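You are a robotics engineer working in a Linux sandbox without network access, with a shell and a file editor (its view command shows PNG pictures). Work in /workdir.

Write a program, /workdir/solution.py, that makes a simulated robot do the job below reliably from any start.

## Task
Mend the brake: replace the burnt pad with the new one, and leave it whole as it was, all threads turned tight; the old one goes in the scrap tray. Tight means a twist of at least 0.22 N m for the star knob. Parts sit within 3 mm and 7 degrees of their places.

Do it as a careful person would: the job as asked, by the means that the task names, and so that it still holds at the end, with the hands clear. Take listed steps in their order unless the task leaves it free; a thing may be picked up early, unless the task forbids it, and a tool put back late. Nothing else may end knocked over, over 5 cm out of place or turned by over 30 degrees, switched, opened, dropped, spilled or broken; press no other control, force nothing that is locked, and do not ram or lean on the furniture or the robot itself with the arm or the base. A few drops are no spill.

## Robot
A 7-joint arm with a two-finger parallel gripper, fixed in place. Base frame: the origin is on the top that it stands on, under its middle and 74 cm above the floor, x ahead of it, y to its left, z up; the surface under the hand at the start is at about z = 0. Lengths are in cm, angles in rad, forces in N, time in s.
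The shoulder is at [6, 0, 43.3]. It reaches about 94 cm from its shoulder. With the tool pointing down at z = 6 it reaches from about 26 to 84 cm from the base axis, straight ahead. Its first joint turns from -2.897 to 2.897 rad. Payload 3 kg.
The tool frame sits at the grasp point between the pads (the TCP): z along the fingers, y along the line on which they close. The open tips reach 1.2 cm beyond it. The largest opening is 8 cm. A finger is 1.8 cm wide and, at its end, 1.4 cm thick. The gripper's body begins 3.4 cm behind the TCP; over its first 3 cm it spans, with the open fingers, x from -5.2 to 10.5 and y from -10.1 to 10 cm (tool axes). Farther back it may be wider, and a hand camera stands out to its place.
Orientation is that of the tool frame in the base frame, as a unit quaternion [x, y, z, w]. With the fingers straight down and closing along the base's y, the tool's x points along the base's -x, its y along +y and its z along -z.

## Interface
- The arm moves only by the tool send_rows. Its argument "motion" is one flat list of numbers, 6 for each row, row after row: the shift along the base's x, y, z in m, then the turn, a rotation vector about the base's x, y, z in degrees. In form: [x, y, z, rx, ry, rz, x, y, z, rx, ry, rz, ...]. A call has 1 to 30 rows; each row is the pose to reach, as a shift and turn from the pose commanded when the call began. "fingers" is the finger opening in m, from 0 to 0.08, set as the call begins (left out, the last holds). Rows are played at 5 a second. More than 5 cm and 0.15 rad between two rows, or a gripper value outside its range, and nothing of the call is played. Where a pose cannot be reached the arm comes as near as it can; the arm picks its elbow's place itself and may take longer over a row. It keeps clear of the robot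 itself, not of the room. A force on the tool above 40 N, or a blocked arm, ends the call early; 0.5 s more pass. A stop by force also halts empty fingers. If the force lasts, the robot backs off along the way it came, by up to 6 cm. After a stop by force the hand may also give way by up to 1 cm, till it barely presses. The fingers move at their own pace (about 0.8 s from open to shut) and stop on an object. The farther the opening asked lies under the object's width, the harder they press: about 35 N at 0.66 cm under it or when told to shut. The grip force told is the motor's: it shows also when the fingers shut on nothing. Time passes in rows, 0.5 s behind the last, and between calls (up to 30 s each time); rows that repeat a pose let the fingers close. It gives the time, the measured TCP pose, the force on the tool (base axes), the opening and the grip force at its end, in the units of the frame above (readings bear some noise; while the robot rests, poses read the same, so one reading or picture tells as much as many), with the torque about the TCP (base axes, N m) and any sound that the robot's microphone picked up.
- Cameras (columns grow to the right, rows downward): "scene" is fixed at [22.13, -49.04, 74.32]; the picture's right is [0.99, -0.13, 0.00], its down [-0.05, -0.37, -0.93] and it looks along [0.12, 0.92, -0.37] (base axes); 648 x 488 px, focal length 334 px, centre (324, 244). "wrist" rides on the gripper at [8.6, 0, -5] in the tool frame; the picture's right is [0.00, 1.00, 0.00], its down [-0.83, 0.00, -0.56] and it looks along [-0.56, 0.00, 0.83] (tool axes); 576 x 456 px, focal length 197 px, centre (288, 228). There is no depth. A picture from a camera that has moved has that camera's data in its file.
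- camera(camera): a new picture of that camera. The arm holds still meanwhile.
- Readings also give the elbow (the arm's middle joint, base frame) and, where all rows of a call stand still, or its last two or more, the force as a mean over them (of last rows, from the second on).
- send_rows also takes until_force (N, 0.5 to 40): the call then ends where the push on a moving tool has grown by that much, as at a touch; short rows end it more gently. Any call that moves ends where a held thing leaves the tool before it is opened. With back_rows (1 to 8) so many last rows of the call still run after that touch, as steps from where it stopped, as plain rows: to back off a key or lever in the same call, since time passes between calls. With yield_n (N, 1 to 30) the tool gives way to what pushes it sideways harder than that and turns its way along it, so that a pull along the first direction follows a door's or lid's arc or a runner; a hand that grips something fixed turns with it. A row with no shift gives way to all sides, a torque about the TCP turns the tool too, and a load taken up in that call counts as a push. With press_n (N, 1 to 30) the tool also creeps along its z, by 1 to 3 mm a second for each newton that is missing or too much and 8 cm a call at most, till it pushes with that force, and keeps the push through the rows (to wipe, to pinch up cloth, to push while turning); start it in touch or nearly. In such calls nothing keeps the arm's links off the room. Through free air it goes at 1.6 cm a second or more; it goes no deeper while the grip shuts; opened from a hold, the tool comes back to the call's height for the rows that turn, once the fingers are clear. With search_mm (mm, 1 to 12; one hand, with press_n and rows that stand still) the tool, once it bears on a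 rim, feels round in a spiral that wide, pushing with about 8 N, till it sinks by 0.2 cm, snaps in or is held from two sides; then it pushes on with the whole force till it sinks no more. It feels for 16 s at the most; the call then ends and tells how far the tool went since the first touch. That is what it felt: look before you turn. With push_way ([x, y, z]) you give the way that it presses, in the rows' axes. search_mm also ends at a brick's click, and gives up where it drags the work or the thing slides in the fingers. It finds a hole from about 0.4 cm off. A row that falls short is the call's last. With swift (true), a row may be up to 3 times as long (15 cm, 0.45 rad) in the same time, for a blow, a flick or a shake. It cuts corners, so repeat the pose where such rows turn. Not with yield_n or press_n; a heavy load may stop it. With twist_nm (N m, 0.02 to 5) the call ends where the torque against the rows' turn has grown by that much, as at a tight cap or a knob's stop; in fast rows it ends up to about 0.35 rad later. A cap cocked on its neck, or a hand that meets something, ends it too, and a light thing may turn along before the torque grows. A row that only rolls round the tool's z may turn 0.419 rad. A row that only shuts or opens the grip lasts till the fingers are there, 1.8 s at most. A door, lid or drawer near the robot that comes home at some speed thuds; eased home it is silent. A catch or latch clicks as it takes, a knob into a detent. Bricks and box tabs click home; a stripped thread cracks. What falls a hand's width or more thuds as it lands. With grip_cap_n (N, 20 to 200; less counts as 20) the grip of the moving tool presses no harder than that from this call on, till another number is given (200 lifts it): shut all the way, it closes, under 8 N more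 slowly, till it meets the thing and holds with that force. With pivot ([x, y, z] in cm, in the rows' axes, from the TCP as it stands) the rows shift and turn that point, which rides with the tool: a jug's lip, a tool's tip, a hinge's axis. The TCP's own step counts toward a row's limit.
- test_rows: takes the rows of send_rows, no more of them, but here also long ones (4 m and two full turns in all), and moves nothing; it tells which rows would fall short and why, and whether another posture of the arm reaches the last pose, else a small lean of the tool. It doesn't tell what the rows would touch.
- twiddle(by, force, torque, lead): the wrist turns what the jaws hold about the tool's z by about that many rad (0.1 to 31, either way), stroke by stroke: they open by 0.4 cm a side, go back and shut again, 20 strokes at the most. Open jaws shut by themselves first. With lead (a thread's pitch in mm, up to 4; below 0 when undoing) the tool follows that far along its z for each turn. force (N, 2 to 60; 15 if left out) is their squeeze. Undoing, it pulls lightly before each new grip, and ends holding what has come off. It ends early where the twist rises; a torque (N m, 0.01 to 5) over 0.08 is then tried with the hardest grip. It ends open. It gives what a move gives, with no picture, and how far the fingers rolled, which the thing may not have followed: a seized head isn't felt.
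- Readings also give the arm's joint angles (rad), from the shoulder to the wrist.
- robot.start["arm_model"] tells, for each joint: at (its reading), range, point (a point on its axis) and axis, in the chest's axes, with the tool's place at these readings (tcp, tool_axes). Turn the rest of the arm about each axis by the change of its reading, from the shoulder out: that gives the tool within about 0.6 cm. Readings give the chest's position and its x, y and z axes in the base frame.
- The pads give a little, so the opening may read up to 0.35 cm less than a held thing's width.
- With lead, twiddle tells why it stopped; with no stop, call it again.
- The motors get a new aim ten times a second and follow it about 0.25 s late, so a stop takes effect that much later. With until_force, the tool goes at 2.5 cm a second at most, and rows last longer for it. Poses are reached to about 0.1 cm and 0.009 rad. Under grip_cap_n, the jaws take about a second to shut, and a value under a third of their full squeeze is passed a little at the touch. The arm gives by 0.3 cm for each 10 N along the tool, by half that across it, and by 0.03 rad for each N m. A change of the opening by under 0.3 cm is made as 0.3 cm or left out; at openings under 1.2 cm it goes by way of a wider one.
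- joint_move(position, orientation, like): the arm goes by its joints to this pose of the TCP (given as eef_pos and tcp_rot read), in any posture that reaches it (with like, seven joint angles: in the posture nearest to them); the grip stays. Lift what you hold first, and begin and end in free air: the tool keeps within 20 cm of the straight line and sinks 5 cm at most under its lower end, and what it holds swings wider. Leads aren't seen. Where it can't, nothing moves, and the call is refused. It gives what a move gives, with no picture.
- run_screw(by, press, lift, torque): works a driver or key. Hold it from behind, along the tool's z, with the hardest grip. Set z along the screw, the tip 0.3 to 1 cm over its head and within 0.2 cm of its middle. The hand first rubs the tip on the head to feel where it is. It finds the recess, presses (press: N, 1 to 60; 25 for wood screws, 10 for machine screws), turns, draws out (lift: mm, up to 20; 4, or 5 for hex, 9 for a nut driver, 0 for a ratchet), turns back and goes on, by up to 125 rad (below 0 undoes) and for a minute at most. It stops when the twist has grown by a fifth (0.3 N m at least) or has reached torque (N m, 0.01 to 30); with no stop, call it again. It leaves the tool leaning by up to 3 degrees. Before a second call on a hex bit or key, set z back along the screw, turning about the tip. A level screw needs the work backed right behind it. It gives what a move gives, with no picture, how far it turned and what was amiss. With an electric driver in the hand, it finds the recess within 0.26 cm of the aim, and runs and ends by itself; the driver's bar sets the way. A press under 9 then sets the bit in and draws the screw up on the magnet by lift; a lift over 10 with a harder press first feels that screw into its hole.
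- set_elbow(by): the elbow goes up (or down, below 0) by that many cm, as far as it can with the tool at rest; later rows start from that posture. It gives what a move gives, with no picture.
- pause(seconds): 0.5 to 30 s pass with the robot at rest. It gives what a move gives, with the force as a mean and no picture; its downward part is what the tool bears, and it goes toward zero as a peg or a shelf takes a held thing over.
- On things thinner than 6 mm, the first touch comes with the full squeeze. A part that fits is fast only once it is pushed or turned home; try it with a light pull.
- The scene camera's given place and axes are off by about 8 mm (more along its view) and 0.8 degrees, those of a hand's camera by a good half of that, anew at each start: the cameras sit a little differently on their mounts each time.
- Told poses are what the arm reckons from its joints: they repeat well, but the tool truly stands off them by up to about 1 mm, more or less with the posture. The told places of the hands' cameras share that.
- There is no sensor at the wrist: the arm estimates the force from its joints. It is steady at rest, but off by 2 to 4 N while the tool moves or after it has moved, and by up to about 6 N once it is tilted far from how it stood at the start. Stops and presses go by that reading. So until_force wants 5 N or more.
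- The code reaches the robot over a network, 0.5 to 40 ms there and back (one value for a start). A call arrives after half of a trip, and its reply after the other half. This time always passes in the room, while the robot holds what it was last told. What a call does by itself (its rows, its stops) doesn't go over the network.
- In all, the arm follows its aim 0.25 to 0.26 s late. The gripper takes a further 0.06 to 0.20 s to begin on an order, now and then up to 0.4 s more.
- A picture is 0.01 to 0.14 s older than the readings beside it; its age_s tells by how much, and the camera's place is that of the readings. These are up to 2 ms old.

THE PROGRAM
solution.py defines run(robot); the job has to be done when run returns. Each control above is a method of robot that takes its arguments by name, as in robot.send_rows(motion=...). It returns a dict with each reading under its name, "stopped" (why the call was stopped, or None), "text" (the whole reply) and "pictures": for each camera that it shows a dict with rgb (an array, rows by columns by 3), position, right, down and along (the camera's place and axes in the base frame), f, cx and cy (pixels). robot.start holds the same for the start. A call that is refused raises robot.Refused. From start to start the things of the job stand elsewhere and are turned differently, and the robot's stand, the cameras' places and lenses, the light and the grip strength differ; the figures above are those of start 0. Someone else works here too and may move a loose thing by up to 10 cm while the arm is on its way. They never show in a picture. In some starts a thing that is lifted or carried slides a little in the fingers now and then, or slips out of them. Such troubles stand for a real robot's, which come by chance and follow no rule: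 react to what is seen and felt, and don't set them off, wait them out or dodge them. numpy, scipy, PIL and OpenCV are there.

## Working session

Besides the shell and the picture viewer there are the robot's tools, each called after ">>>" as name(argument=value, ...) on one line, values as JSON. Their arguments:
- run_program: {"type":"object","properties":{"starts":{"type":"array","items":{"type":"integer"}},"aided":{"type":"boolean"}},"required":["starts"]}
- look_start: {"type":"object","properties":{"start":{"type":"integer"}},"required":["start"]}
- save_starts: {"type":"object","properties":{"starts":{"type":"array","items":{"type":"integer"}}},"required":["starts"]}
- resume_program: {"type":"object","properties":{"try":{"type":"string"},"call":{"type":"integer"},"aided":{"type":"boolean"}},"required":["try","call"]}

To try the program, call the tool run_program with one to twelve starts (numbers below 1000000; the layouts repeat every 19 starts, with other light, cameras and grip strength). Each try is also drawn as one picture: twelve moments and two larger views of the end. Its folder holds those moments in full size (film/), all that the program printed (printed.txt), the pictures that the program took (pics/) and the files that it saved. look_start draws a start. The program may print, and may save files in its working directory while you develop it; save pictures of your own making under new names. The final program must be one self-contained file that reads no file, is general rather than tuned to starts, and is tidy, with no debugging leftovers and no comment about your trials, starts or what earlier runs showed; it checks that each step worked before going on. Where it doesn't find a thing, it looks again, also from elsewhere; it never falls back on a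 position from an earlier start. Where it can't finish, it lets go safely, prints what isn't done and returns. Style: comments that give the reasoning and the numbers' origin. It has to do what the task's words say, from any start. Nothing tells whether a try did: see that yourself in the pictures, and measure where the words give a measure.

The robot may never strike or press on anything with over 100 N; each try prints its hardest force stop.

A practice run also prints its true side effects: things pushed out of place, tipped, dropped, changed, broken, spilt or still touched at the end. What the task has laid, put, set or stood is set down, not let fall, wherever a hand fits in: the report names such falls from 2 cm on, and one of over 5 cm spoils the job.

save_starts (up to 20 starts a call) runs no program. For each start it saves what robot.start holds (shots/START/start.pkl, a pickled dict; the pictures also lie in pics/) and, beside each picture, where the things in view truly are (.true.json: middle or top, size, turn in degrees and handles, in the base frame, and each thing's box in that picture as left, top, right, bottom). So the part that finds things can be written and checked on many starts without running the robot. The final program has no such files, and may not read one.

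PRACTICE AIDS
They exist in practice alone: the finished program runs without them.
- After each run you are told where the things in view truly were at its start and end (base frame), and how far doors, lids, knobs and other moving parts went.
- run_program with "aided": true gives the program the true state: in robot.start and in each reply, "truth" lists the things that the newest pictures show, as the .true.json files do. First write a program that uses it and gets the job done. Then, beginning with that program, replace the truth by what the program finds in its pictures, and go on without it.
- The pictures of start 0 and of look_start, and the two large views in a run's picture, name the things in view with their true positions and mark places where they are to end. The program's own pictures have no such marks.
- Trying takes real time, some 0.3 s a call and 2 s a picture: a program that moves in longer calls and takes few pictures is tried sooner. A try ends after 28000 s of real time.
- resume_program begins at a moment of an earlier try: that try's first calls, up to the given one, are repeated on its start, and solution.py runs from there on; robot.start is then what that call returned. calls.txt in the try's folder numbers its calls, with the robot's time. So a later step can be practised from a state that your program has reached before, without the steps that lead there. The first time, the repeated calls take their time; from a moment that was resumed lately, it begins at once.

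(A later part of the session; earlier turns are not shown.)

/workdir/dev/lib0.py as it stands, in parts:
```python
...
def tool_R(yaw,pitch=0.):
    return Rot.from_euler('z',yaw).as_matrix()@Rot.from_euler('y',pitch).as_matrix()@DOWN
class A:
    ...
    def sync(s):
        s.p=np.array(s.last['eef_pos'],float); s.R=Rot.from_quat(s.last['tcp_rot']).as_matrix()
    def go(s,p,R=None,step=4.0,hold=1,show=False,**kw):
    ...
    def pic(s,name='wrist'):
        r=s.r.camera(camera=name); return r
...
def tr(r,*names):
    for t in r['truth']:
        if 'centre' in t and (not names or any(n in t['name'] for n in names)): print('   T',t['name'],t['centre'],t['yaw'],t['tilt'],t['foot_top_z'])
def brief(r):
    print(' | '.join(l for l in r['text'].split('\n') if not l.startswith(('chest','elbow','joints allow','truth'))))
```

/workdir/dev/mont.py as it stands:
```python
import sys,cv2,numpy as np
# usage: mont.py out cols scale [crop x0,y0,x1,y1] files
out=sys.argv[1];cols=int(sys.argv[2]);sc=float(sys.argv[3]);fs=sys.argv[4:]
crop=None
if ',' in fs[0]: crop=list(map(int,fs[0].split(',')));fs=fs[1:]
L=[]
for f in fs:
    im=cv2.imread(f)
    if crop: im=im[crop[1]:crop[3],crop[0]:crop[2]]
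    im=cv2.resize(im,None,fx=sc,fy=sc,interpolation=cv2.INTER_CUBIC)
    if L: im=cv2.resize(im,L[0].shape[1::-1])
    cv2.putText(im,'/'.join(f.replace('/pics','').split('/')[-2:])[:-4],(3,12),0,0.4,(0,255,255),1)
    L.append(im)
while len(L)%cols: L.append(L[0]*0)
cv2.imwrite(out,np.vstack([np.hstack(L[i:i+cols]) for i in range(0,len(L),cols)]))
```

>>> resume_program(try="009_start7", call=128, aided=true)

```text
start 7: the program ran to its end; ended at 439 s after 89 calls; force stops 1, the hardest at 40 N; side effects: brk knob is still touched; picture: runs/010_start7/film.png
truly, at the start (base frame, cm): new pad middle [49.6, 45.4, 0.5], turned 165.0 degrees; brake hub middle [46.3, 24.4, 5.6], turned -135.0 degrees; brass thrust ring middle [46.3, 24.4, 7.7], turned -135.0 degrees; yellow spring middle [46.3, 24.4, 9.8], turned -135.0 degrees; star knob middle [46.3, 24.4, 12.6], turned -135.0 degrees; burnt pad middle [46.3, 24.4, 3.4], turned -135.0 degrees; scrap tray top [30.4, 2.1, 0.3], turned 45.0 degrees; scrap tray middle [30.4, 2.1, 1.5], turned -135.0 degrees
truly, at the end (base frame, cm): new pad middle [46.3, 24.4, 3.5], turned 135.0 degrees; brake hub middle [46.3, 24.4, 5.6], turned -176.0 degrees; brass thrust ring middle [46.3, 24.4, 7.8], turned -153.0 degrees; yellow spring middle [35.1, 30.2, 1.1], turned -106.0 degrees; star knob middle [46.3, 24.4, 13.5], turned 130.0 degrees; burnt pad middle [26.0, 42.0, 0.5], turned -135.0 degrees; scrap tray top [30.4, 2.1, 0.3], turned 45.0 degrees; scrap tray middle [30.4, 2.1, 1.5], turned -135.0 degrees; leaflet middle [81.8, 21.8, 13.3], turned -148.0 degrees
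7.9  38.37  6.47] -> [57.92, 38.34, 6.42] [0.9, -0.1, -0.7] 6.0 
go [57.9  38.37  1.57] -> [57.95, 38.34, 1.54] [1.5, -0.6, 1.5] 6.0 
go [57.9  38.37  1.57] -> [57.94, 38.36, 1.53] [1.5, -0.4, 1.5] 3.12 
   T brass thrust ring [58.0, 38.1, 0.5] -135.0 0 [0.0, 0.9]
go [57.9  38.37 15.57] -> [57.85, 38.39, 15.52] [1.8, 0.3, -0.4] 3.12 
go [46.29 24.69 15.57] -> [46.29, 24.69, 15.55] [1.9, 0.8, -0.6] 3.12 
   T brass thrust ring [46.3, 24.4, 14.4] -153.0 0 [14.0, 14.9]
go [46.29 24.69 12.57] -> [46.31, 24.65, 12.51] [0.2, 0.5, 0.5] 3.12 
   T brass thrust ring [46.3, 24.4, 11.4] -153.0 0 [11.0, 11.9]
go [46.29 24.69 10.37] -> [46.27, 24.71, 10.36] [1.3, 0.1, 1.0] 3.12 
   T brass thrust ring [46.3, 24.4, 9.3] -153.0 0 [8.8, 9.7]
go [46.29 24.69  8.47] -> [46.28, 24.67, 8.85] [1.4, -0.2, 2.0] 3.12 stopped in row 8: the force on the tool changed by
   T brass thrust ring [46.3, 24.4, 7.8] -153.0 0 [7.3, 8.2]
go [46.28 24.67  8.85] -> [46.28, 24.67, 8.84] [1.6, -0.5, 1.6] 6.0 
go [46.29 24.69 16.47] -> [46.28, 24.66, 16.44] [2.2, 0.2, 0.0] 6.0 
   T brass thrust ring [46.3, 24.4, 7.8] -153.0 0 [7.3, 8.2]
go [33.1 33.  16. ] -> [33.11, 33.05, 15.97] [1.4, -2.6, 1.4] 4.9 
go [33.1 33.   2.4] -> [33.14, 33.0, 2.37] [0.2, -1.4, 1.2] 4.9 
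go [33.1 33.   2.4] -> [33.15, 33.01, 2.37] [0.2, -1.3, 1.3] 2.28 
go [33.1 33.  16.5] -> [33.12, 33.04, 16.11] [-0.6, -0.6, 1.1] 0.0 stopped in row 4: the held thing left the tool; th
go [46.3 24.4 16.5] -> [46.32, 24.38, 16.49] [-0.5, -1.0, 1.4] 0.0 
   T yellow spring [35.1, 30.2, 1.1] -106.0 90 [-0.5, 2.7]
go [46.3 24.4 10. ] -> [46.28, 24.43, 13.88] [0.3, -0.6, 2.1] 0.0 stopped in row 9: the force on the tool passed its
   T yellow spring [35.1, 30.2, 1.1] -106.0 90 [-0.5, 2.7]
go [46.28 24.43 13.88] -> [46.25, 24.42, 13.89] [0.5, -0.6, 1.2] 5.02 
go [46.3 24.4 18. ] -> [46.28, 24.42, 18.02] [1.9, -0.3, -0.3] 5.02 
   T yellow spring [35.1, 30.2, 1.1] -106.0 90 [-0.5, 2.7]
go [40.  40.1 18. ] -> [40.02, 40.14, 18.03] [-0.4, -1.5, 1.3] 7.03 
go [40.  40.1  2. ] -> [40.0, 40.08, 2.03] [0.4, -1.3, 2.2] 7.03 
go [40.  40.1  2. ] -> [40.0, 40.08, 2.03] [0.2, -1.4, 2.2] 4.71 
go [40.  40.1 16.5] -> [40.03, 40.09, 16.5] [1.5, -0.5, -0.6] 4.71 
go [46.3 24.4 16.5] -> [46.33, 24.37, 16.47] [0.8, -1.1, 0.9] 4.71 
   T star knob [46.3, 24.4, 15.7] 130.0 0 [14.5, 17.0]
go [46.3 24.4 13. ] -> [46.32, 24.39, 14.33] [0.6, -1.0, 1.7] 4.71 stopped in row 13: the force on the tool changed b
   T star knob [46.3, 24.4, 13.5] 130.0 0 [12.3, 14.8]
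```

```bash
cd /workdir; head -48 runs/010_start7/printed.txt | cut -c1-130; cat runs/010_start7/calls.txt | sed -n '195,217p' | tr '\n' ';'; F=($(ls runs/010_start7/pics/*wrist.png)); echo ${#F[@]}; n=${#F[@]}; python3 dev/mont.py /tmp/a.png 4 1.4 120,100,456,410 ${F[2]} ${F[4]} ${F[5]} ${F[8]} ${F[14]} ${F[15]} ${F[24]} ${F[25]} ${F[$((n-9))]} ${F[$((n-8))]} ${F[$((n-3))]} ${F[$((n-1))]}
```

```text
go [49.45 45.65 16.47] -> [49.42, 45.7, 16.47] [0.3, -0.5, 0.7] 8.02 
go [49.45 45.65  6.47] -> [49.45, 45.63, 6.46] [1.5, 1.1, 0.6] 8.02 
go [49.45 45.65  1.57] -> [49.47, 45.63, 1.61] [0.9, 0.3, 1.6] 8.02 
go [49.45 45.65  1.57] -> [49.48, 45.64, 1.62] [0.7, 0.3, 1.8] 5.7 
   T new pad [49.6, 45.4, 0.5] 165.0 0 [0.0, 0.9]
go [49.45 45.65 15.57] -> [49.47, 45.66, 15.6] [0.6, -0.7, 1.0] 5.7 
go [46.29 24.69 15.57] -> [46.31, 24.71, 15.57] [0.7, -0.7, 1.1] 5.7 
   T new pad [46.3, 24.4, 14.4] 135.0 0 [13.9, 14.9]
go [46.29 24.69 12.57] -> [46.3, 24.71, 12.58] [1.8, -0.6, 1.7] 5.7 
   T new pad [46.3, 24.4, 11.4] 135.0 0 [10.9, 11.9]
go [46.29 24.69  6.07] -> [46.3, 24.71, 6.07] [0.9, 1.1, 2.4] 5.7 
   T new pad [46.3, 24.4, 4.9] 135.0 0 [4.4, 5.4]
go [46.29 24.69  4.17] -> [46.3, 24.69, 4.61] [2.0, -0.3, 1.6] 5.7 stopped in row 8: the force on the tool changed by
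   T new pad [46.3, 24.4, 3.5] 135.0 0 [3.0, 3.9]
go [46.3  24.69  4.61] -> [46.3, 24.69, 4.61] [1.9, -0.5, 0.6] 7.98 
go [46.29 24.69 16.47] -> [46.27, 24.72, 16.47] [1.8, -0.7, 1.1] 7.98 
   T new pad [46.3, 24.4, 3.5] 135.0 0 [3.0, 3.9]
go [39.61 52.02 16.47] -> [39.6, 52.02, 16.44] [1.2, 0.6, 0.1] 6.88 
go [39.61 52.02  6.47] -> [39.59, 52.03, 6.42] [2.3, -1.4, 0.8] 6.88 
go [39.61 52.02  2.57] -> [39.62, 52.0, 2.61] [0.6, 0.4, 2.1] 6.88 
go [39.61 52.02  2.57] -> [39.61, 52.0, 2.62] [0.4, 0.4, 2.1] 3.76 
   T brake hub [39.8, 51.8, 1.7] -135.0 0 [0.0, 3.4]
go [39.61 52.02 16.57] -> [39.6, 52.0, 16.49] [1.0, -0.1, -1.4] 3.76 
go [46.29 24.69 16.57] -> [46.31, 24.69, 16.55] [1.2, 0.7, -1.9] 3.76 
   T brake hub [46.3, 24.4, 15.6] -176.0 0 [13.9, 17.3]
go [46.29 24.69 13.57] -> [46.3, 24.75, 13.53] [1.4, 0.1, -0.8] 3.76 
   T brake hub [46.3, 24.4, 12.6] -176.0 0 [10.9, 14.3]
go [46.29 24.69  7.97] -> [46.29, 24.71, 7.97] [0.9, -0.9, -1.2] 3.76 
   T brake hub [46.3, 24.4, 7.1] -176.0 0 [5.4, 8.8]
go [46.29 24.69  6.07] -> [46.3, 24.72, 6.54] [0.9, -0.9, -2.8] 3.76 stopped in row 8: the force on the tool changed by
   T brake hub [46.3, 24.4, 5.6] -176.0 0 [3.9, 7.3]
go [46.3  24.72  6.54] -> [46.3, 24.72, 6.53] [1.1, -0.8, 0.3] 6.95 
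go [46.29 24.69 16.47] -> [46.3, 24.7, 16.48] [0.3, 0.2, 0.9] 6.95 
   T brake hub [46.3, 24.4, 5.6] -176.0 0 [3.9, 7.3]
go [57.9  38.37 16.47] -> [57.93, 38.37, 16.44] [-0.4, -1.3, 1.6] 6.0 
go [57.9  38.37  6.47] -> [57.92, 38.34, 6.42] [0.9, -0.1, -0.7] 6.0 
go [57.9  38.37  1.57] -> [57.95, 38.34, 1.54] [1.5, -0.6, 1.5] 6.0 
go [57.9  38.37  1.57] -> [57.94, 38.36, 1.53] [1.5, -0.4, 1.5] 3.12 
   T brass thrust ring [58.0, 38.1, 0.5] -135.0 0 [0.0, 0.9]
go [57.9  38.37 15.57] -> [57.85, 38.39, 15.52] [1.8, 0.3, -0.4] 3.12 
go [46.29 24.69 15.57] -> [46.29, 24.69, 15.55] [1.9, 0.8, -0.6] 3.12 
   T brass thrust ring [46.3, 24.4, 14.4] -153.0 0 [14.0, 14.9]
go [46.29 24.69 12.57] -> [46.31, 24.65, 12.51] [0.2, 0.5, 0.5] 3.12 
   T brass thrust ring [46.3, 24.4, 11.4] -153.0 0 [11.0, 11.9]
go [46.29 24.69 10.37] -> [46.27, 24.71, 10.36] [1.3, 0.1, 1.0] 3.12 
   T brass thrust ring [46.3, 24.4, 9.3] -153.0 0 [8.8, 9.7]
go [46.29 24.69  8.47] -> [46.28, 24.67, 8.85] [1.4, -0.2, 2.0] 3.12 stopped in row 8: the force on the tool changed by
   T brass thrust ring [46.3, 24.4, 7.8] -153.0 0 [7.3, 8.2]
195 415.1 s send_rows;196 415.1 s camera;197 418.1 s send_rows;198 418.1 s camera;199 419.6 s send_rows;200 421.1 s send_rows;201 421.2 s camera;202 423.4 s send_rows;203 423.4 s camera;204 425.4 s send_rows;205 426.5 s send_rows;206 426.5 s camera;207 428.3 s send_rows;208 428.4 s camera;209 429.9 s send_rows;210 429.9 s camera;211 432.7 s send_rows;212 432.8 s camera;213 434.3 s send_rows;214 436.1 s send_rows;215 436.1 s camera;216 439.2 s send_rows;217 439.3 s camera;41
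```

View /tmp/a.png

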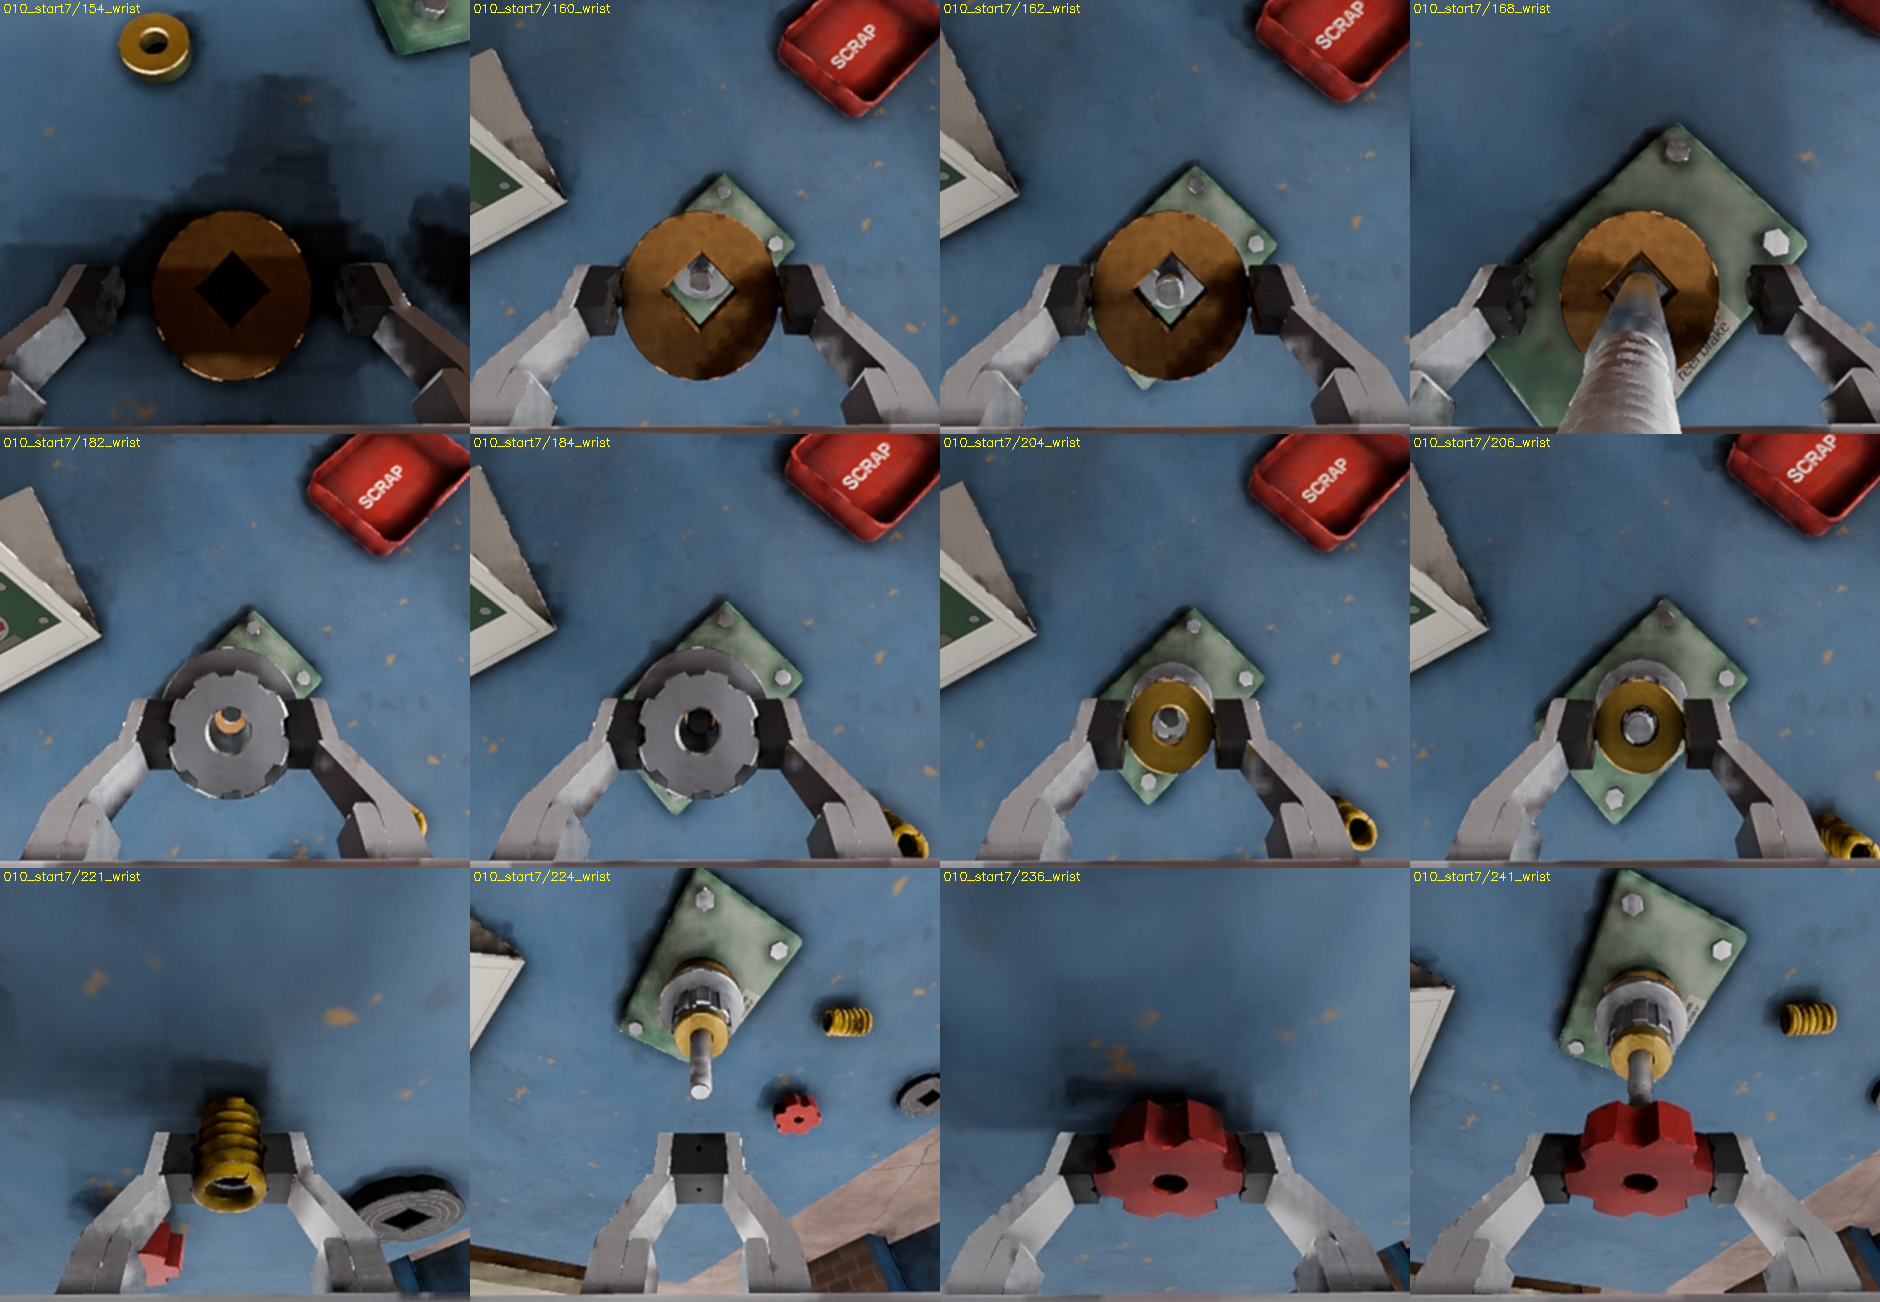

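```bash
cd /workdir; cat > dev/e8.py <<'E'
def run(robot):
    a=A.__new__(A); a.r=robot
    a.last=robot.pause(seconds=0.5); a.sync()
    b=np.array([46.3,24.4])
    a.go([35.1,30.2,16],tool_R(np.radians(70)),fingers=.05); r=a.pic(); print([t for t in r['truth'] if 'spring' in t['name']])
    a.go([35.1,30.2,9],tool_R(np.radians(70),0.6)); a.pic()
E
cat dev/lib0.py dev/e8.py > solution.py
cat > dev/cam.py <<'E'
import json,cv2,numpy as np
from scipy.spatial.transform import Rotation as Rot
def load(f):
    c=json.load(open(f[:-3]+'json')); c['rgb']=cv2.imread(f)[:,:,::-1].copy(); c['file']=f; return c
def pose(c,d):
    R=np.c_[c['right'],c['down'],c['along']]; R=Rot.from_matrix(R).as_matrix()
    return np.array(c['position'])+R@d[:3], R@Rot.from_rotvec(d[3:6]).as_matrix()
def proj(c,d,P):
    p,R=pose(c,d); X=(np.asarray(P)-p)@R
    return X[...,:2]/X[...,2:]*c['f']+[c['cx'],c['cy']]
def back(c,d,uv,z):
    p,R=pose(c,d); uv=np.asarray(uv,float); r=np.concatenate([(uv-[c['cx'],c['cy']])/c['f'],np.ones(uv.shape[:-1]+(1,))],-1)@R.T
    return p+r*((z-p[2])/r[...,2])[...,None]
E
cat > /tmp/ba.py <<'E'
import sys;sys.path.insert(0,'dev')
from cam import *
import glob
from scipy.optimize import least_squares
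from scipy.spatial import cKDTree
fs=sum([sorted(glob.glob(f'runs/{r}_start7/pics/*wrist.png')) for r in ('003','006','008','009','010')],[])
cs=[];seen=set()
for f in fs:
    c=load(f);k=tuple(np.round(c['position']))
    if k in seen or c['position'][2]<15: continue
    seen.add(k);cs.append(c)
obs=[]
for i,c in enumerate(cs):
    im=c['rgb'].astype('f');s=im[...,0]-im[...,2]
    g=cv2.GaussianBlur(s,(0,0),1.0)-cv2.medianBlur((s/2+128).astype('u1'),15).astype('f')*2+256
    blue=cv2.erode((cv2.medianBlur((s/2+128).astype('u1'),15)<115).astype('u1'),np.ones((15,15)))
    n,lab,st,ce=cv2.connectedComponentsWithStats(((g>22)&(blue>0)).astype('u1'))
    for k in range(1,n):
        if 3<st[k,4]<120:
            ys,xs=np.nonzero(lab==k);w=g[ys,xs]-20
            obs.append((i,xs@w/w.sum(),ys@w/w.sum()))
obs=np.array(obs);I=obs[:,0].astype(int);print(len(cs),len(obs))
def pts(d):
    P=np.zeros((len(obs),3));D=np.zeros(len(obs))
    for i,c in enumerate(cs):
        uv=obs[I==i,1:]+d[8:10]-[288,228]
        uv=uv*(1+d[6]+d[7]*(uv**2).sum(1,keepdims=True)/197**2)+[288,228]
        P[I==i]=back(c,d,uv,0);D[I==i]=np.linalg.norm(P[I==i]-c['position'],axis=1)
    return P[:,:2],D
for free in (6,8):
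  d=np.zeros(10)
  for rad in (1.0,.8,.6,.4,.3,.3):
    P,D=pts(d);pr=np.array([p for p in cKDTree(P).query_pairs(rad) if I[p[0]]!=I[p[1]] and D[p[0]]<45 and D[p[1]]<45])
    def res(x):
        P,_=pts(np.r_[x,np.zeros(10-free)]);return ((P[pr[:,0]]-P[pr[:,1]])/np.hypot(D[pr[:,0]],D[pr[:,1]])[:,None]*197).ravel()
    r=least_squares(res,d[:free],loss='cauchy',f_scale=rad*2);d[:free]=r.x
  print(len(pr),d.round(4),np.degrees(d[3:6]).round(2),np.median(abs(r.fun)))
  if free==6: np.save('dev/d7.npy',d[:6])
E
python3 /tmp/ba.py
```

```text
47 998
7433 [ 0.2775  0.1005 -0.2289 -0.0049  0.0013  0.0037  0.      0.      0.
  0.    ] [-0.28  0.07  0.21] 0.13767963751192805
7427 [ 2.786e-01  9.890e-02 -2.034e-01 -4.900e-03  1.200e-03  3.700e-03
  9.000e-04  2.000e-04  0.000e+00  0.000e+00] [-0.28  0.07  0.21] 0.13677274738663484
```

>>> resume_program(try="010_start7", call=208, aided=true)

```text
start 7: the program ran to its end; ended at 435 s after 5 calls; force stops 0; side effects: none; picture: runs/011_start7/film.png
truly, at the start (base frame, cm): new pad middle [49.6, 45.4, 0.5], turned 165.0 degrees; brake hub middle [46.3, 24.4, 5.6], turned -135.0 degrees; brass thrust ring middle [46.3, 24.4, 7.7], turned -135.0 degrees; yellow spring middle [46.3, 24.4, 9.8], turned -135.0 degrees; star knob middle [46.3, 24.4, 12.6], turned -135.0 degrees; burnt pad middle [46.3, 24.4, 3.4], turned -135.0 degrees; scrap tray top [30.4, 2.1, 0.3], turned 45.0 degrees; scrap tray middle [30.4, 2.1, 1.5], turned -135.0 degrees
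truly, at the end (base frame, cm): new pad middle [46.3, 24.4, 3.5], turned 135.0 degrees; brake hub middle [46.3, 24.4, 5.6], turned -176.0 degrees; brass thrust ring middle [46.3, 24.4, 7.8], turned -153.0 degrees; yellow spring middle [46.3, 24.4, 9.8], turned -133.0 degrees; star knob middle [40.0, 40.1, 1.3], turned 130.0 degrees; burnt pad middle [26.0, 42.0, 0.5], turned -135.0 degrees; scrap tray middle [30.4, 2.1, 1.5], turned -135.0 degrees
go [35.1 30.2 16. ] -> [35.05, 30.21, 16.0] [1.6, -0.7, 1.2] 5.02 
[{'name': 'yellow spring', 'centre': [46.3, 24.4, 9.8], 'size': [2.4, 2.4, 3.2], 'yaw': -133.0, 'tilt': 0, 'foot_top_z': [8.2, 11.4]}]
go [35.1 30.2  9. ] -> [35.11, 30.28, 8.98] [1.4, -0.8, 1.7] 5.02
```

```bash
cd /workdir; tail -1 runs/011_start7/calls.txt; cat > dev/e8.py <<'E'
def run(robot):
    a=A.__new__(A); a.r=robot
    a.last=robot.pause(seconds=0.5); a.sync()
    b=np.array([46.3,24.4])
    a.go([40,40.1,18],tool_R(np.radians(70)),fingers=.07);tr(a.pic(),'spring')
    a.go([40,40.1,2.0]);a.go(a.p,fingers=0,hold=7,grip_cap_n=25)
    a.go([40,40.1,16],step=2);a.go([*b,16],step=2);tr(a.pic(),'knob')
    for off in (.35,.25,.15,0):
        a.go([b[0]+off,b[1],15.2]);a.go([b[0]+off,b[1],13.5],step=.12,until_force=5);tr(a.pic(),'knob')
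        if off: a.go([b[0]+off,b[1],15.2],step=.3)
    r=robot.twiddle(by=6,force=20,lead=1.5,torque=0.3); brief(r); tr(a.pic(),'knob')
    for i in range(3):
        r=robot.twiddle(by=20,force=20,lead=1.5,torque=0.3); brief(r); tr(a.pic(),'knob','spring')
        if r['stopped']: break
    a.last=r;a.sync()
    a.go(a.p+[0,0,5]); tr(a.pic(),'knob')
E
cat dev/lib0.py dev/e8.py > solution.py
```

```text
213 434.7 s camera
```

>>> resume_program(try="011_start7", call=213, aided=true)

```text
start 7: the program ran to its end; ended at 638 s after 33 calls; force stops 0; side effects: none; picture: runs/012_start7/film.png
truly, at the start (base frame, cm): new pad middle [49.6, 45.4, 0.5], turned 165.0 degrees; brake hub middle [46.3, 24.4, 5.6], turned -135.0 degrees; brass thrust ring middle [46.3, 24.4, 7.7], turned -135.0 degrees; yellow spring middle [46.3, 24.4, 9.8], turned -135.0 degrees; star knob middle [46.3, 24.4, 12.6], turned -135.0 degrees; burnt pad middle [46.3, 24.4, 3.4], turned -135.0 degrees; scrap tray top [30.4, 2.1, 0.3], turned 45.0 degrees; scrap tray middle [30.4, 2.1, 1.5], turned -135.0 degrees
truly, at the end (base frame, cm): new pad middle [46.3, 24.4, 3.4], turned 135.0 degrees; brake hub middle [46.3, 24.4, 5.6], turned -176.0 degrees; brass thrust ring middle [46.3, 24.4, 7.7], turned -153.0 degrees; yellow spring middle [46.3, 24.4, 9.8], turned -133.0 degrees; star knob middle [46.3, 24.4, 12.6], turned 104.0 degrees; burnt pad middle [26.0, 42.0, 0.5], turned -135.0 degrees; scrap tray top [30.4, 2.1, 0.3], turned 45.0 degrees; scrap tray middle [30.4, 2.1, 1.5], turned -135.0 degrees; leaflet middle [81.8, 21.8, 13.3], turned -148.0 degrees
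.7] 4.71 
go [46.45 24.4  15.2 ] -> [46.4, 24.46, 15.16] [1.8, -2.2, 0.4] 4.71 
go [46.45 24.4  13.5 ] -> [46.4, 24.44, 14.53] [-0.1, -1.5, 1.8] 4.71 stopped in row 8: the force on the tool changed by
   T star knob [46.4, 24.5, 13.8] 130.0 0 [12.6, 15.1]
go [46.45 24.4  15.2 ] -> [46.41, 24.39, 15.19] [0.7, -1.4, -0.9] 4.71 
go [46.3 24.4 15.2] -> [46.3, 24.33, 15.17] [0.8, -1.6, -0.6] 4.71 
go [46.3 24.4 13.5] -> [46.29, 24.39, 14.26] [-0.2, -4.0, 1.5] 4.71 stopped in row 9: the force on the tool changed by
   T star knob [46.3, 24.4, 13.5] 130.0 0 [12.3, 14.8]
time: 482.7 | eef_pos: [46.31, 24.35, 14.16] | tcp_rot: [0.734, 0.679, -0.003, 0.0] | contact_force: [0.8, -1.6, 0.8] | mean force: [0.57, -1.71, 0.8] | wrist_torque: [0.08, -0.02, -0.14] | gripper_width: 7.14 | gripper_force: 0.0 | joint angles: [1.145, 0.463, -0.501, 2.429, 0.632, 0.372, 1.737] | fingers rolled: 6.004 | strokes: 3
   T star knob [46.3, 24.4, 13.4] 146.0 0 [12.1, 14.6]
time: 548.0 | eef_pos: [46.31, 24.32, 13.83] | tcp_rot: [0.843, 0.538, -0.004, -0.003] | contact_force: [1.3, -1.2, -0.4] | mean force: [1.0, -1.46, -0.28] | wrist_torque: [0.1, -0.03, -0.26] | gripper_width: 7.14 | gripper_force: 0.0 | joint angles: [1.14, 0.473, -0.496, 2.423, 0.658, 0.377, 2.07] | fingers rolled: 16.057 | strokes: 6
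   T yellow spring [46.3, 24.4, 9.8] -133.0 0 [8.2, 11.4]
   T star knob [46.3, 24.4, 13.0] -55.0 0 [11.8, 14.3]
time: 613.7 | eef_pos: [46.29, 24.25, 13.45] | tcp_rot: [0.845, 0.534, 0.001, -0.002] | contact_force: [0.6, -2.3, 1.2] | mean force: [0.66, -2.24, 1.1] | wrist_torque: [0.14, 0.06, -0.08] | gripper_width: 7.14 | gripper_force: 0.2 | joint angles: [1.136, 0.483, -0.489, 2.424, 0.686, 0.36, 2.058] | fingers rolled: 15.708 | strokes: 6
   T yellow spring [46.3, 24.4, 9.8] -133.0 0 [8.2, 11.4]
   T star knob [46.3, 24.4, 12.6] 124.0 0 [11.4, 13.9]
time: 636.9 | eef_pos: [46.28, 24.3, 13.41] | tcp_rot: [-0.381, 0.925, -0.002, -0.005] | contact_force: [1.3, -1.7, -0.9] | mean force: [1.25, -1.57, -0.64] | wrist_torque: [0.03, 0.09, -0.13] | gripper_width: 7.14 | gripper_force: 0.0 | joint angles: [0.51, 0.412, 0.026, 2.459, -0.045, 0.281, -0.204] | fingers rolled: 0.14 | strokes: 2 | stopped: the twist at the wrist rose to the torque asked for
   T yellow spring [46.3, 24.4, 9.8] -133.0 0 [8.2, 11.4]
   T star knob [46.3, 24.4, 12.6] 104.0 0 [11.4, 13.9]
go [46.28 24.3  18.41] -> [46.32, 24.3, 18.41] [1.1, -1.6, 1.4] 7.14 
   T star knob [46.3, 24.4, 12.6] 104.0 0 [11.4, 13.9]
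```

```bash
cd /workdir; head -22 runs/012_start7/printed.txt | cut -c1-140; tail -14 runs/012_start7/calls.txt | tr '\n' ';'
```

```text
go [40.  40.1 18. ] -> [39.95, 40.12, 18.04] [-1.0, -3.7, 0.8] 6.99 
   T yellow spring [46.3, 24.4, 9.8] -133.0 0 [8.2, 11.4]
go [40.  40.1  2. ] -> [39.94, 40.11, 1.97] [0.2, -2.4, 1.5] 6.99 
go [40.  40.1  2. ] -> [39.93, 40.1, 1.95] [0.2, -2.1, 1.5] 4.71 
go [40.  40.1 16. ] -> [39.96, 40.04, 15.97] [0.0, -1.5, -0.2] 4.71 
go [46.3 24.4 16. ] -> [46.24, 24.41, 16.02] [0.7, -0.7, -0.2] 4.71 
   T star knob [46.3, 24.4, 15.3] 130.0 0 [14.0, 16.5]
go [46.65 24.4  15.2 ] -> [46.57, 24.43, 15.18] [0.2, -1.3, 1.6] 4.71 
go [46.65 24.4  13.5 ] -> [46.64, 24.41, 14.67] [2.3, -0.8, 1.6] 4.71 stopped in row 8: the force on the tool changed by
   T star knob [46.7, 24.4, 14.0] 130.0 0 [12.7, 15.2]
go [46.65 24.4  15.2 ] -> [46.6, 24.38, 15.17] [1.5, -1.1, -0.4] 4.71 
go [46.55 24.4  15.2 ] -> [46.51, 24.33, 15.17] [1.2, -1.3, -0.1] 4.71 
go [46.55 24.4  13.5 ] -> [46.57, 24.36, 14.66] [1.9, -1.1, 1.2] 4.71 stopped in row 7: the force on the tool changed by
   T star knob [46.6, 24.4, 14.0] 130.0 0 [12.7, 15.2]
go [46.55 24.4  15.2 ] -> [46.52, 24.41, 15.18] [1.4, -1.6, -0.7] 4.71 
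go [46.45 24.4  15.2 ] -> [46.4, 24.46, 15.16] [1.8, -2.2, 0.4] 4.71 
go [46.45 24.4  13.5 ] -> [46.4, 24.44, 14.53] [-0.1, -1.5, 1.8] 4.71 stopped in row 8: the force on the tool changed by
   T star knob [46.4, 24.5, 13.8] 130.0 0 [12.6, 15.1]
go [46.45 24.4  15.2 ] -> [46.41, 24.39, 15.19] [0.7, -1.4, -0.9] 4.71 
go [46.3 24.4 15.2] -> [46.3, 24.33, 15.17] [0.8, -1.6, -0.6] 4.71 
go [46.3 24.4 13.5] -> [46.29, 24.39, 14.26] [-0.2, -4.0, 1.5] 4.71 stopped in row 9: the force on the tool changed by
   T star knob [46.3, 24.4, 13.5] 130.0 0 [12.3, 14.8]
233 459.6 s send_rows;234 460.5 s send_rows;235 463.0 s send_rows;236 463.0 s camera;237 482.7 s twiddle;238 482.8 s camera;239 548.0 s twiddle;240 548.0 s camera;241 613.7 s twiddle;242 613.7 s camera;243 636.9 s twiddle;244 636.9 s camera;245 638.1 s send_rows;246 638.1 s camera;
```

```bash
cd /workdir; cat > dev/e9.py <<'E'
def run(robot):
    a=A.__new__(A); a.r=robot
    a.last=robot.pause(seconds=0.5); a.sync()
    b=np.array([46.3,24.4])
    y=64
    a.go([*b,13.4],tool_R(np.radians(y)))
    a.go(a.p,fingers=0,hold=7,grip_cap_n=200)
    for k in range(26):
        rows=[0,0,0,0,0,-3.]*3
        r=robot.send_rows(motion=rows)
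        r=robot.pause(seconds=1)
        R=Rot.from_quat(r['tcp_rot']).as_matrix()
        t=[t for t in a.pic()['truth'] if 'knob' in t['name']][0]
        print(k,round(np.degrees(np.arctan2(-R[1,0],-R[0,0])),1),t['yaw'],t['centre'][2],r['wrist_torque'],r['gripper_width'],r['gripper_force'],[l for l in r['text'].split('\n') if 'sound' in l or 'hear' in l])
E
cat dev/lib0.py dev/e9.py > solution.py
```

```text
(no output)
```

>>> resume_program(try="012_start7", call=242, aided=true)

```text
start 7: the program ran to its end; ended at 694 s after 81 calls; force stops 0; side effects: brk knob is still touched; picture: runs/013_start7/film.png
truly, at the start (base frame, cm): new pad middle [49.6, 45.4, 0.5], turned 165.0 degrees; brake hub middle [46.3, 24.4, 5.6], turned -135.0 degrees; brass thrust ring middle [46.3, 24.4, 7.7], turned -135.0 degrees; yellow spring middle [46.3, 24.4, 9.8], turned -135.0 degrees; star knob middle [46.3, 24.4, 12.6], turned -135.0 degrees; burnt pad middle [46.3, 24.4, 3.4], turned -135.0 degrees; scrap tray top [30.4, 2.1, 0.3], turned 45.0 degrees; scrap tray middle [30.4, 2.1, 1.5], turned -135.0 degrees
truly, at the end (base frame, cm): new pad middle [46.3, 24.4, 3.4], turned 134.0 degrees; brake hub middle [46.3, 24.4, 5.6], turned -176.0 degrees; brass thrust ring middle [46.3, 24.4, 7.7], turned -154.0 degrees; yellow spring middle [46.3, 24.4, 9.8], turned -134.0 degrees; star knob middle [46.3, 24.4, 12.6], turned 90.0 degrees; burnt pad middle [26.0, 42.0, 0.5], turned -135.0 degrees; scrap tray top [30.4, 2.1, 0.3], turned 45.0 degrees; scrap tray middle [30.4, 2.1, 1.5], turned -135.0 degrees; leaflet middle [81.8, 21.8, 13.3], turned -148.0 degrees
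go [46.3 24.4 13.4] -> [46.3, 24.42, 13.4] [0.7, -1.7, 0.5] 7.14 
go [46.3 24.4 13.4] -> [46.31, 24.43, 13.4] [1.5, -1.4, 0.4] 4.71 
0 60.9 121.0 12.6 [0.34, -0.13, 0.07] 4.71 32.4 []
1 57.9 118.0 12.6 [0.33, -0.13, -0.05] 4.71 31.9 []
2 54.9 115.0 12.6 [-0.34, -0.25, -0.19] 4.71 32.2 []
3 51.8 112.0 12.6 [0.32, 0.13, 0.26] 4.71 31.9 []
4 49.0 110.0 12.6 [0.49, 0.44, 0.1] 4.71 31.8 []
5 46.3 107.0 12.6 [0.78, 0.64, -0.04] 4.71 31.7 []
6 43.2 104.0 12.6 [0.49, 0.43, 0.1] 4.71 32.3 []
7 40.4 101.0 12.6 [-0.52, -0.46, -0.01] 4.71 32.0 []
8 37.2 99.0 12.6 [-0.62, -0.32, 0.16] 4.71 32.3 []
9 34.6 97.0 12.6 [-0.52, -0.17, 0.0] 4.71 32.3 []
10 31.6 95.0 12.6 [-0.49, -0.19, 0.14] 4.71 31.6 []
11 28.4 93.0 12.6 [-0.47, -0.16, 0.16] 4.75 31.9 []
12 25.4 93.0 12.6 [-0.52, -0.38, -0.04] 4.75 32.3 []
13 22.1 92.0 12.6 [0.74, 0.29, 0.11] 4.75 31.8 []
14 19.1 92.0 12.6 [-0.43, -0.26, -0.19] 4.71 32.2 []
15 16.1 92.0 12.6 [-0.64, -0.25, 0.1] 4.71 31.8 []
16 13.6 92.0 12.6 [0.62, 0.07, 0.44] 4.71 31.8 []
17 10.3 91.0 12.6 [0.51, 0.03, 0.23] 4.67 31.7 []
18 7.2 91.0 12.6 [0.93, 0.13, 0.3] 4.71 31.1 []
19 4.1 91.0 12.6 [0.66, 0.25, 0.14] 4.71 31.1 []
20 1.1 91.0 12.6 [0.53, 0.0, 0.27] 4.71 31.1 []
21 -1.6 90.0 12.6 [0.85, 0.01, 0.34] 4.71 31.5 []
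22 -4.4 90.0 12.6 [0.85, -0.2, 0.48] 4.71 31.4 []
23 -7.8 90.0 12.6 [-0.64, -0.11, 0.02] 4.71 31.5 []
24 -10.9 90.0 12.6 [-0.59, 0.17, -0.16] 4.71 31.8 []
25 -13.7 90.0 12.6 [0.89, -0.15, 0.15] 4.71 32.4 []
```

```bash
cd /workdir; cat > dev/e9.py <<'E'
def run(robot):
    a=A.__new__(A); a.r=robot
    a.last=robot.pause(seconds=0.5); a.sync()
    b=np.array([46.3,24.4])
    y=64
    a.go([*b,13.4],tool_R(np.radians(y)))
    print([robot.pause(seconds=.5)['wrist_torque'][2] for i in range(8)])
    a.go(a.p,fingers=0,hold=7,grip_cap_n=200)
    base=set(a.last.keys())
    for k,d in enumerate([0,4,4,4,4,4,4,4,4,4,8,8,15,15]):
        rows=[0,0,0,0,0,-d/2.,0,0,0,0,0,-d,0,0,0,0,0,-d]
        r=robot.send_rows(motion=rows); ex={k:r[k] for k in set(r)-base}
        rs=[robot.pause(seconds=.5) for i in range(14)]; r=rs[-1]
        tq=np.array([x['wrist_torque'][2] for x in rs])
        c=a.pic(); x=c['pictures']['wrist']['right']
        t=[t for t in c['truth'] if 'knob' in t['name']][0]
        y-=d
        print(k,y,round(np.degrees(np.arctan2(-x[0],x[1])),2),t['yaw'],tq.mean().round(3),tq.std().round(3),r['gripper_force'],ex,set(r)-base)
E
cat dev/lib0.py dev/e9.py > solution.py
```

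```text
(no output)
```

>>> resume_program(try="012_start7", call=242, aided=true)

```text
start 7: the program ran to its end; ended at 852 s after 235 calls; force stops 0; side effects: brk knob is still touched; picture: runs/014_start7/film.png
truly, at the start (base frame, cm): new pad middle [49.6, 45.4, 0.5], turned 165.0 degrees; brake hub middle [46.3, 24.4, 5.6], turned -135.0 degrees; brass thrust ring middle [46.3, 24.4, 7.7], turned -135.0 degrees; yellow spring middle [46.3, 24.4, 9.8], turned -135.0 degrees; star knob middle [46.3, 24.4, 12.6], turned -135.0 degrees; burnt pad middle [46.3, 24.4, 3.4], turned -135.0 degrees; scrap tray top [30.4, 2.1, 0.3], turned 45.0 degrees; scrap tray middle [30.4, 2.1, 1.5], turned -135.0 degrees
truly, at the end (base frame, cm): new pad middle [46.3, 24.4, 3.4], turned 135.0 degrees; brake hub middle [46.3, 24.4, 5.6], turned -176.0 degrees; brass thrust ring middle [46.3, 24.4, 7.7], turned -153.0 degrees; yellow spring middle [46.3, 24.3, 9.8], turned -133.0 degrees; star knob middle [46.3, 24.4, 12.6], turned 91.0 degrees; burnt pad middle [26.0, 42.0, 0.5], turned -135.0 degrees; scrap tray top [30.4, 2.1, 0.3], turned 45.0 degrees; scrap tray middle [30.4, 2.1, 1.5], turned -135.0 degrees; leaflet middle [81.8, 21.8, 13.3], turned -148.0 degrees
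go [46.3 24.4 13.4] -> [46.32, 24.4, 13.4] [0.3, -1.2, 0.3] 7.14 
[-0.02, -0.04, -0.04, -0.05, -0.03, -0.03, -0.03, -0.02]
go [46.3 24.4 13.4] -> [46.34, 24.4, 13.4] [0.4, -1.1, 0.3] 4.71 
0 64 63.95 124.0 -0.032 0.074 31.7 {} set()
1 60 59.8 120.0 -0.082 0.087 32.4 {} set()
2 56 55.97 116.0 -0.076 0.145 32.2 {} set()
3 52 52.15 112.0 0.015 0.083 32.4 {} set()
4 48 48.13 108.0 -0.034 0.245 31.9 {} set()
5 44 44.18 105.0 0.068 0.171 31.9 {} set()
6 40 39.94 101.0 0.053 0.138 32.1 {} set()
7 36 36.18 98.0 0.073 0.235 31.6 {} set()
8 32 32.05 95.0 -0.041 0.106 32.5 {} set()
9 28 28.1 93.0 0.131 0.173 31.9 {} set()
10 20 19.65 93.0 0.003 0.216 32.4 {} set()
11 12 12.08 92.0 0.151 0.072 31.3 {} set()
12 -3 -2.8 91.0 0.209 0.161 31.2 {} set()
13 -18 -18.01 91.0 0.276 0.159 31.9 {} set()
```

```bash
cd /workdir; cat > dev/e9.py <<'E'
def run(robot):
    a=A.__new__(A); a.r=robot
    a.last=robot.pause(seconds=0.5); a.sync()
    b=np.array([46.3,24.4])
    a.go([*b,13.4],tool_R(np.radians(64 if a.p[2]<20 else 45)),fingers=.065)
    for tq in (0.1,0.15,0.2,0.25,0.3,0.35,0.4,0.5,0.7,1.0,1.5):
        r=robot.twiddle(by=2,force=20,lead=1.5,torque=tq)
        t=[t for t in a.pic()['truth'] if 'knob' in t['name']][0]
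        print(tq,t['yaw'],t['centre'],r['fingers rolled'],r['strokes'],r['stopped'],[l for l in r['text'].split('\n')[11:] if not l.startswith(('chest','fingers','strokes','stopped'))])
E
cat dev/lib0.py dev/e9.py > solution.py
```

```text
(no output)
```

>>> resume_program(try="012_start7", call=242, aided=true)

```text
start 7: the program ran to its end; ended at 783 s after 24 calls; force stops 1, the hardest at 40 N; side effects: none; picture: runs/015_start7/film.png
truly, at the start (base frame, cm): new pad middle [49.6, 45.4, 0.5], turned 165.0 degrees; brake hub middle [46.3, 24.4, 5.6], turned -135.0 degrees; brass thrust ring middle [46.3, 24.4, 7.7], turned -135.0 degrees; yellow spring middle [46.3, 24.4, 9.8], turned -135.0 degrees; star knob middle [46.3, 24.4, 12.6], turned -135.0 degrees; burnt pad middle [46.3, 24.4, 3.4], turned -135.0 degrees; scrap tray top [30.4, 2.1, 0.3], turned 45.0 degrees; scrap tray middle [30.4, 2.1, 1.5], turned -135.0 degrees
truly, at the end (base frame, cm): new pad middle [46.3, 24.4, 3.4], turned 135.0 degrees; brake hub middle [46.3, 24.4, 5.6], turned -176.0 degrees; brass thrust ring middle [46.3, 24.4, 7.7], turned -153.0 degrees; yellow spring middle [46.3, 24.4, 9.8], turned -133.0 degrees; star knob middle [46.3, 24.4, 12.6], turned 88.0 degrees; burnt pad middle [26.0, 42.0, 0.5], turned -135.0 degrees; scrap tray top [30.4, 2.1, 0.3], turned 45.0 degrees; scrap tray middle [30.4, 2.1, 1.5], turned -135.0 degrees; leaflet middle [81.8, 21.8, 13.3], turned -148.0 degrees
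go [46.3 24.4 13.4] -> [46.29, 24.39, 13.39] [-0.3, -1.0, 1.1] 6.54 
0.1 117.0 [46.3, 24.4, 12.6] 0.035 2 the twist at the wrist rose to the torque asked for []
0.15 107.0 [46.3, 24.4, 12.6] 0.035 2 the twist at the wrist rose to the torque asked for []
0.2 106.0 [46.3, 24.4, 12.6] 0.0 2 the twist at the wrist rose to the torque asked for []
0.25 103.0 [46.3, 24.4, 12.6] 0.017 2 the twist at the wrist rose to the torque asked for []
0.3 103.0 [46.3, 24.4, 12.6] 0.017 2 the twist at the wrist rose to the torque asked for []
0.35 101.0 [46.3, 24.4, 12.6] 0.017 2 the twist at the wrist rose to the torque asked for []
0.4 99.0 [46.3, 24.4, 12.6] 0.017 2 the twist at the wrist rose to the torque asked for []
0.5 97.0 [46.3, 24.4, 12.6] 0.017 2 the twist at the wrist rose to the torque asked for []
0.7 95.0 [46.3, 24.4, 12.6] 1.396 2 the force on the tool passed its limit at 40 N (the readings are from after the stop); the commanded pose is now the measured one ['stops so far: 1, the hardest at 40 N']
1.0 91.0 [46.3, 24.4, 12.6] 2.007 3 None ['stops so far: 1, the hardest at 40 N']
1.5 88.0 [46.3, 24.4, 12.6] 2.007 3 None ['stops so far: 1, the hardest at 40 N']
```

>>> run_program(starts=[7], aided=true)

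```text
start 7: the program ran to its end; ended at 29 s after 24 calls; force stops 1, the hardest at 41 N; side effects: brk knob is still touched; picture: runs/016_start7/film.png
truly, at the start (base frame, cm): new pad middle [49.6, 45.4, 0.5], turned 165.0 degrees; brake hub middle [46.3, 24.4, 5.6], turned -135.0 degrees; brass thrust ring middle [46.3, 24.4, 7.7], turned -135.0 degrees; yellow spring middle [46.3, 24.4, 9.8], turned -135.0 degrees; star knob middle [46.3, 24.4, 12.6], turned -135.0 degrees; burnt pad middle [46.3, 24.4, 3.4], turned -135.0 degrees; scrap tray top [30.4, 2.1, 0.3], turned 45.0 degrees; scrap tray middle [30.4, 2.1, 1.5], turned -135.0 degrees
truly, at the end (base frame, cm): new pad middle [49.6, 45.4, 0.5], turned 165.0 degrees; brake hub middle [46.3, 24.4, 5.6], turned -135.0 degrees; brass thrust ring middle [46.3, 24.4, 7.7], turned -135.0 degrees; yellow spring middle [46.3, 24.4, 9.8], turned -135.0 degrees; star knob middle [46.3, 24.4, 12.6], turned -139.0 degrees; burnt pad middle [46.3, 24.4, 3.4], turned -135.0 degrees; scrap tray top [30.4, 2.1, 0.3], turned 45.0 degrees; scrap tray middle [30.4, 2.1, 1.5], turned -135.0 degrees; leaflet middle [81.8, 21.8, 13.3], turned -148.0 degrees
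go [46.3 24.4 13.4] -> [46.35, 22.46, 15.05] [-0.1, -2.1, 3.6] 6.5 stopped in row 9: the force on the tool passed its
0.1 -139.0 [46.3, 24.4, 12.6] 0.0 0 the jaws are shut, and hold nothing ['stops so far: 1, the hardest at 41 N']
0.15 -139.0 [46.3, 24.4, 12.6] 0.0 0 the jaws are shut, and hold nothing ['stops so far: 1, the hardest at 41 N']
0.2 -139.0 [46.3, 24.4, 12.6] 0.0 0 the jaws are shut, and hold nothing ['stops so far: 1, the hardest at 41 N']
0.25 -139.0 [46.3, 24.4, 12.6] 0.0 0 the jaws are shut, and hold nothing ['stops so far: 1, the hardest at 41 N']
0.3 -139.0 [46.3, 24.4, 12.6] 0.0 0 the jaws are shut, and hold nothing ['stops so far: 1, the hardest at 41 N']
0.35 -139.0 [46.3, 24.4, 12.6] 0.0 0 the jaws are shut, and hold nothing ['stops so far: 1, the hardest at 41 N']
0.4 -139.0 [46.3, 24.4, 12.6] 0.0 0 the jaws are shut, and hold nothing ['stops so far: 1, the hardest at 41 N']
0.5 -139.0 [46.3, 24.4, 12.6] 0.0 0 the jaws are shut, and hold nothing ['stops so far: 1, the hardest at 41 N']
0.7 -139.0 [46.3, 24.4, 12.6] 0.0 0 the jaws are shut, and hold nothing ['stops so far: 1, the hardest at 41 N']
1.0 -139.0 [46.3, 24.4, 12.6] 0.0 0 the jaws are shut, and hold nothing ['stops so far: 1, the hardest at 41 N']
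1.5 -139.0 [46.3, 24.4, 12.6] 0.0 0 the jaws are shut, and hold nothing ['stops so far: 1, the hardest at 41 N']
```

```bash
cd /workdir; sed -i 's/    a.go(\[\*b,13.4\],tool_R(np.radians(64 if a.p\[2\]<20 else 45)),fingers=.065)/    a.go([*b,25],tool_R(np.radians(45)));a.go([*b,13.4],fingers=.065)/; s/,0.5,0.7,1.0,1.5)/,0.45,0.5)/' dev/e9.py; cat dev/lib0.py dev/e9.py > solution.py
cat > /tmp/rect.py <<'E'
import sys;sys.path.insert(0,'dev')
from cam import *
d=np.load('dev/d7.npy')
def view(f,o,a,b,ext,s):
    c=load(f);u,v=np.meshgrid(np.arange(ext[0]*s,ext[1]*s)/s,np.arange(ext[2]*s,ext[3]*s)/s)
    P=np.array(o)+u[...,None]*a+v[...,None]*b;uv=proj(c,d,P).astype('f')
    im=cv2.remap(c['rgb'],uv[...,0],uv[...,1],cv2.INTER_CUBIC)[:,:,::-1].copy()
    im=(255*(im/255.)**.7).astype('u1');ov=im.copy()
    for k in range(int(np.ceil(ext[0])),int(ext[1])+1): x=int((k-ext[0])*s);cv2.line(ov,(x,0),(x,im.shape[0]),(0,255,0) if k else (0,0,255))
    for k in range(int(np.ceil(ext[2])),int(ext[3])+1): y=int((k-ext[2])*s);cv2.line(ov,(0,y),(im.shape[1],y),(0,255,0) if k else (0,0,255))
    return cv2.addWeighted(im,.65,ov,.35,0)
ex=np.array([.7071,.7071,0]);ey=np.array([.7071,-.7071,0]);ez=np.array([0,0,1.])
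if __name__=='__main__':
    A=view('runs/009_start7/pics/133_wrist.png',[46.3,24.4,1.2],ex,ey,(-8,8,-6,6),50)
    B=view('runs/003_start7/pics/009_wrist.png',[46.3,24.4,0],ey,-ez,(-4,4,-14,-2),50)
    C=view('runs/003_start7/pics/006_wrist.png',[46.3,24.4,13.9],ex,ey,(-3,3,-3,3),100)
    cv2.imwrite('/tmp/a.png',np.hstack([A,B,C]))
E
python3 /tmp/rect.py
```

```text
(no output)
```

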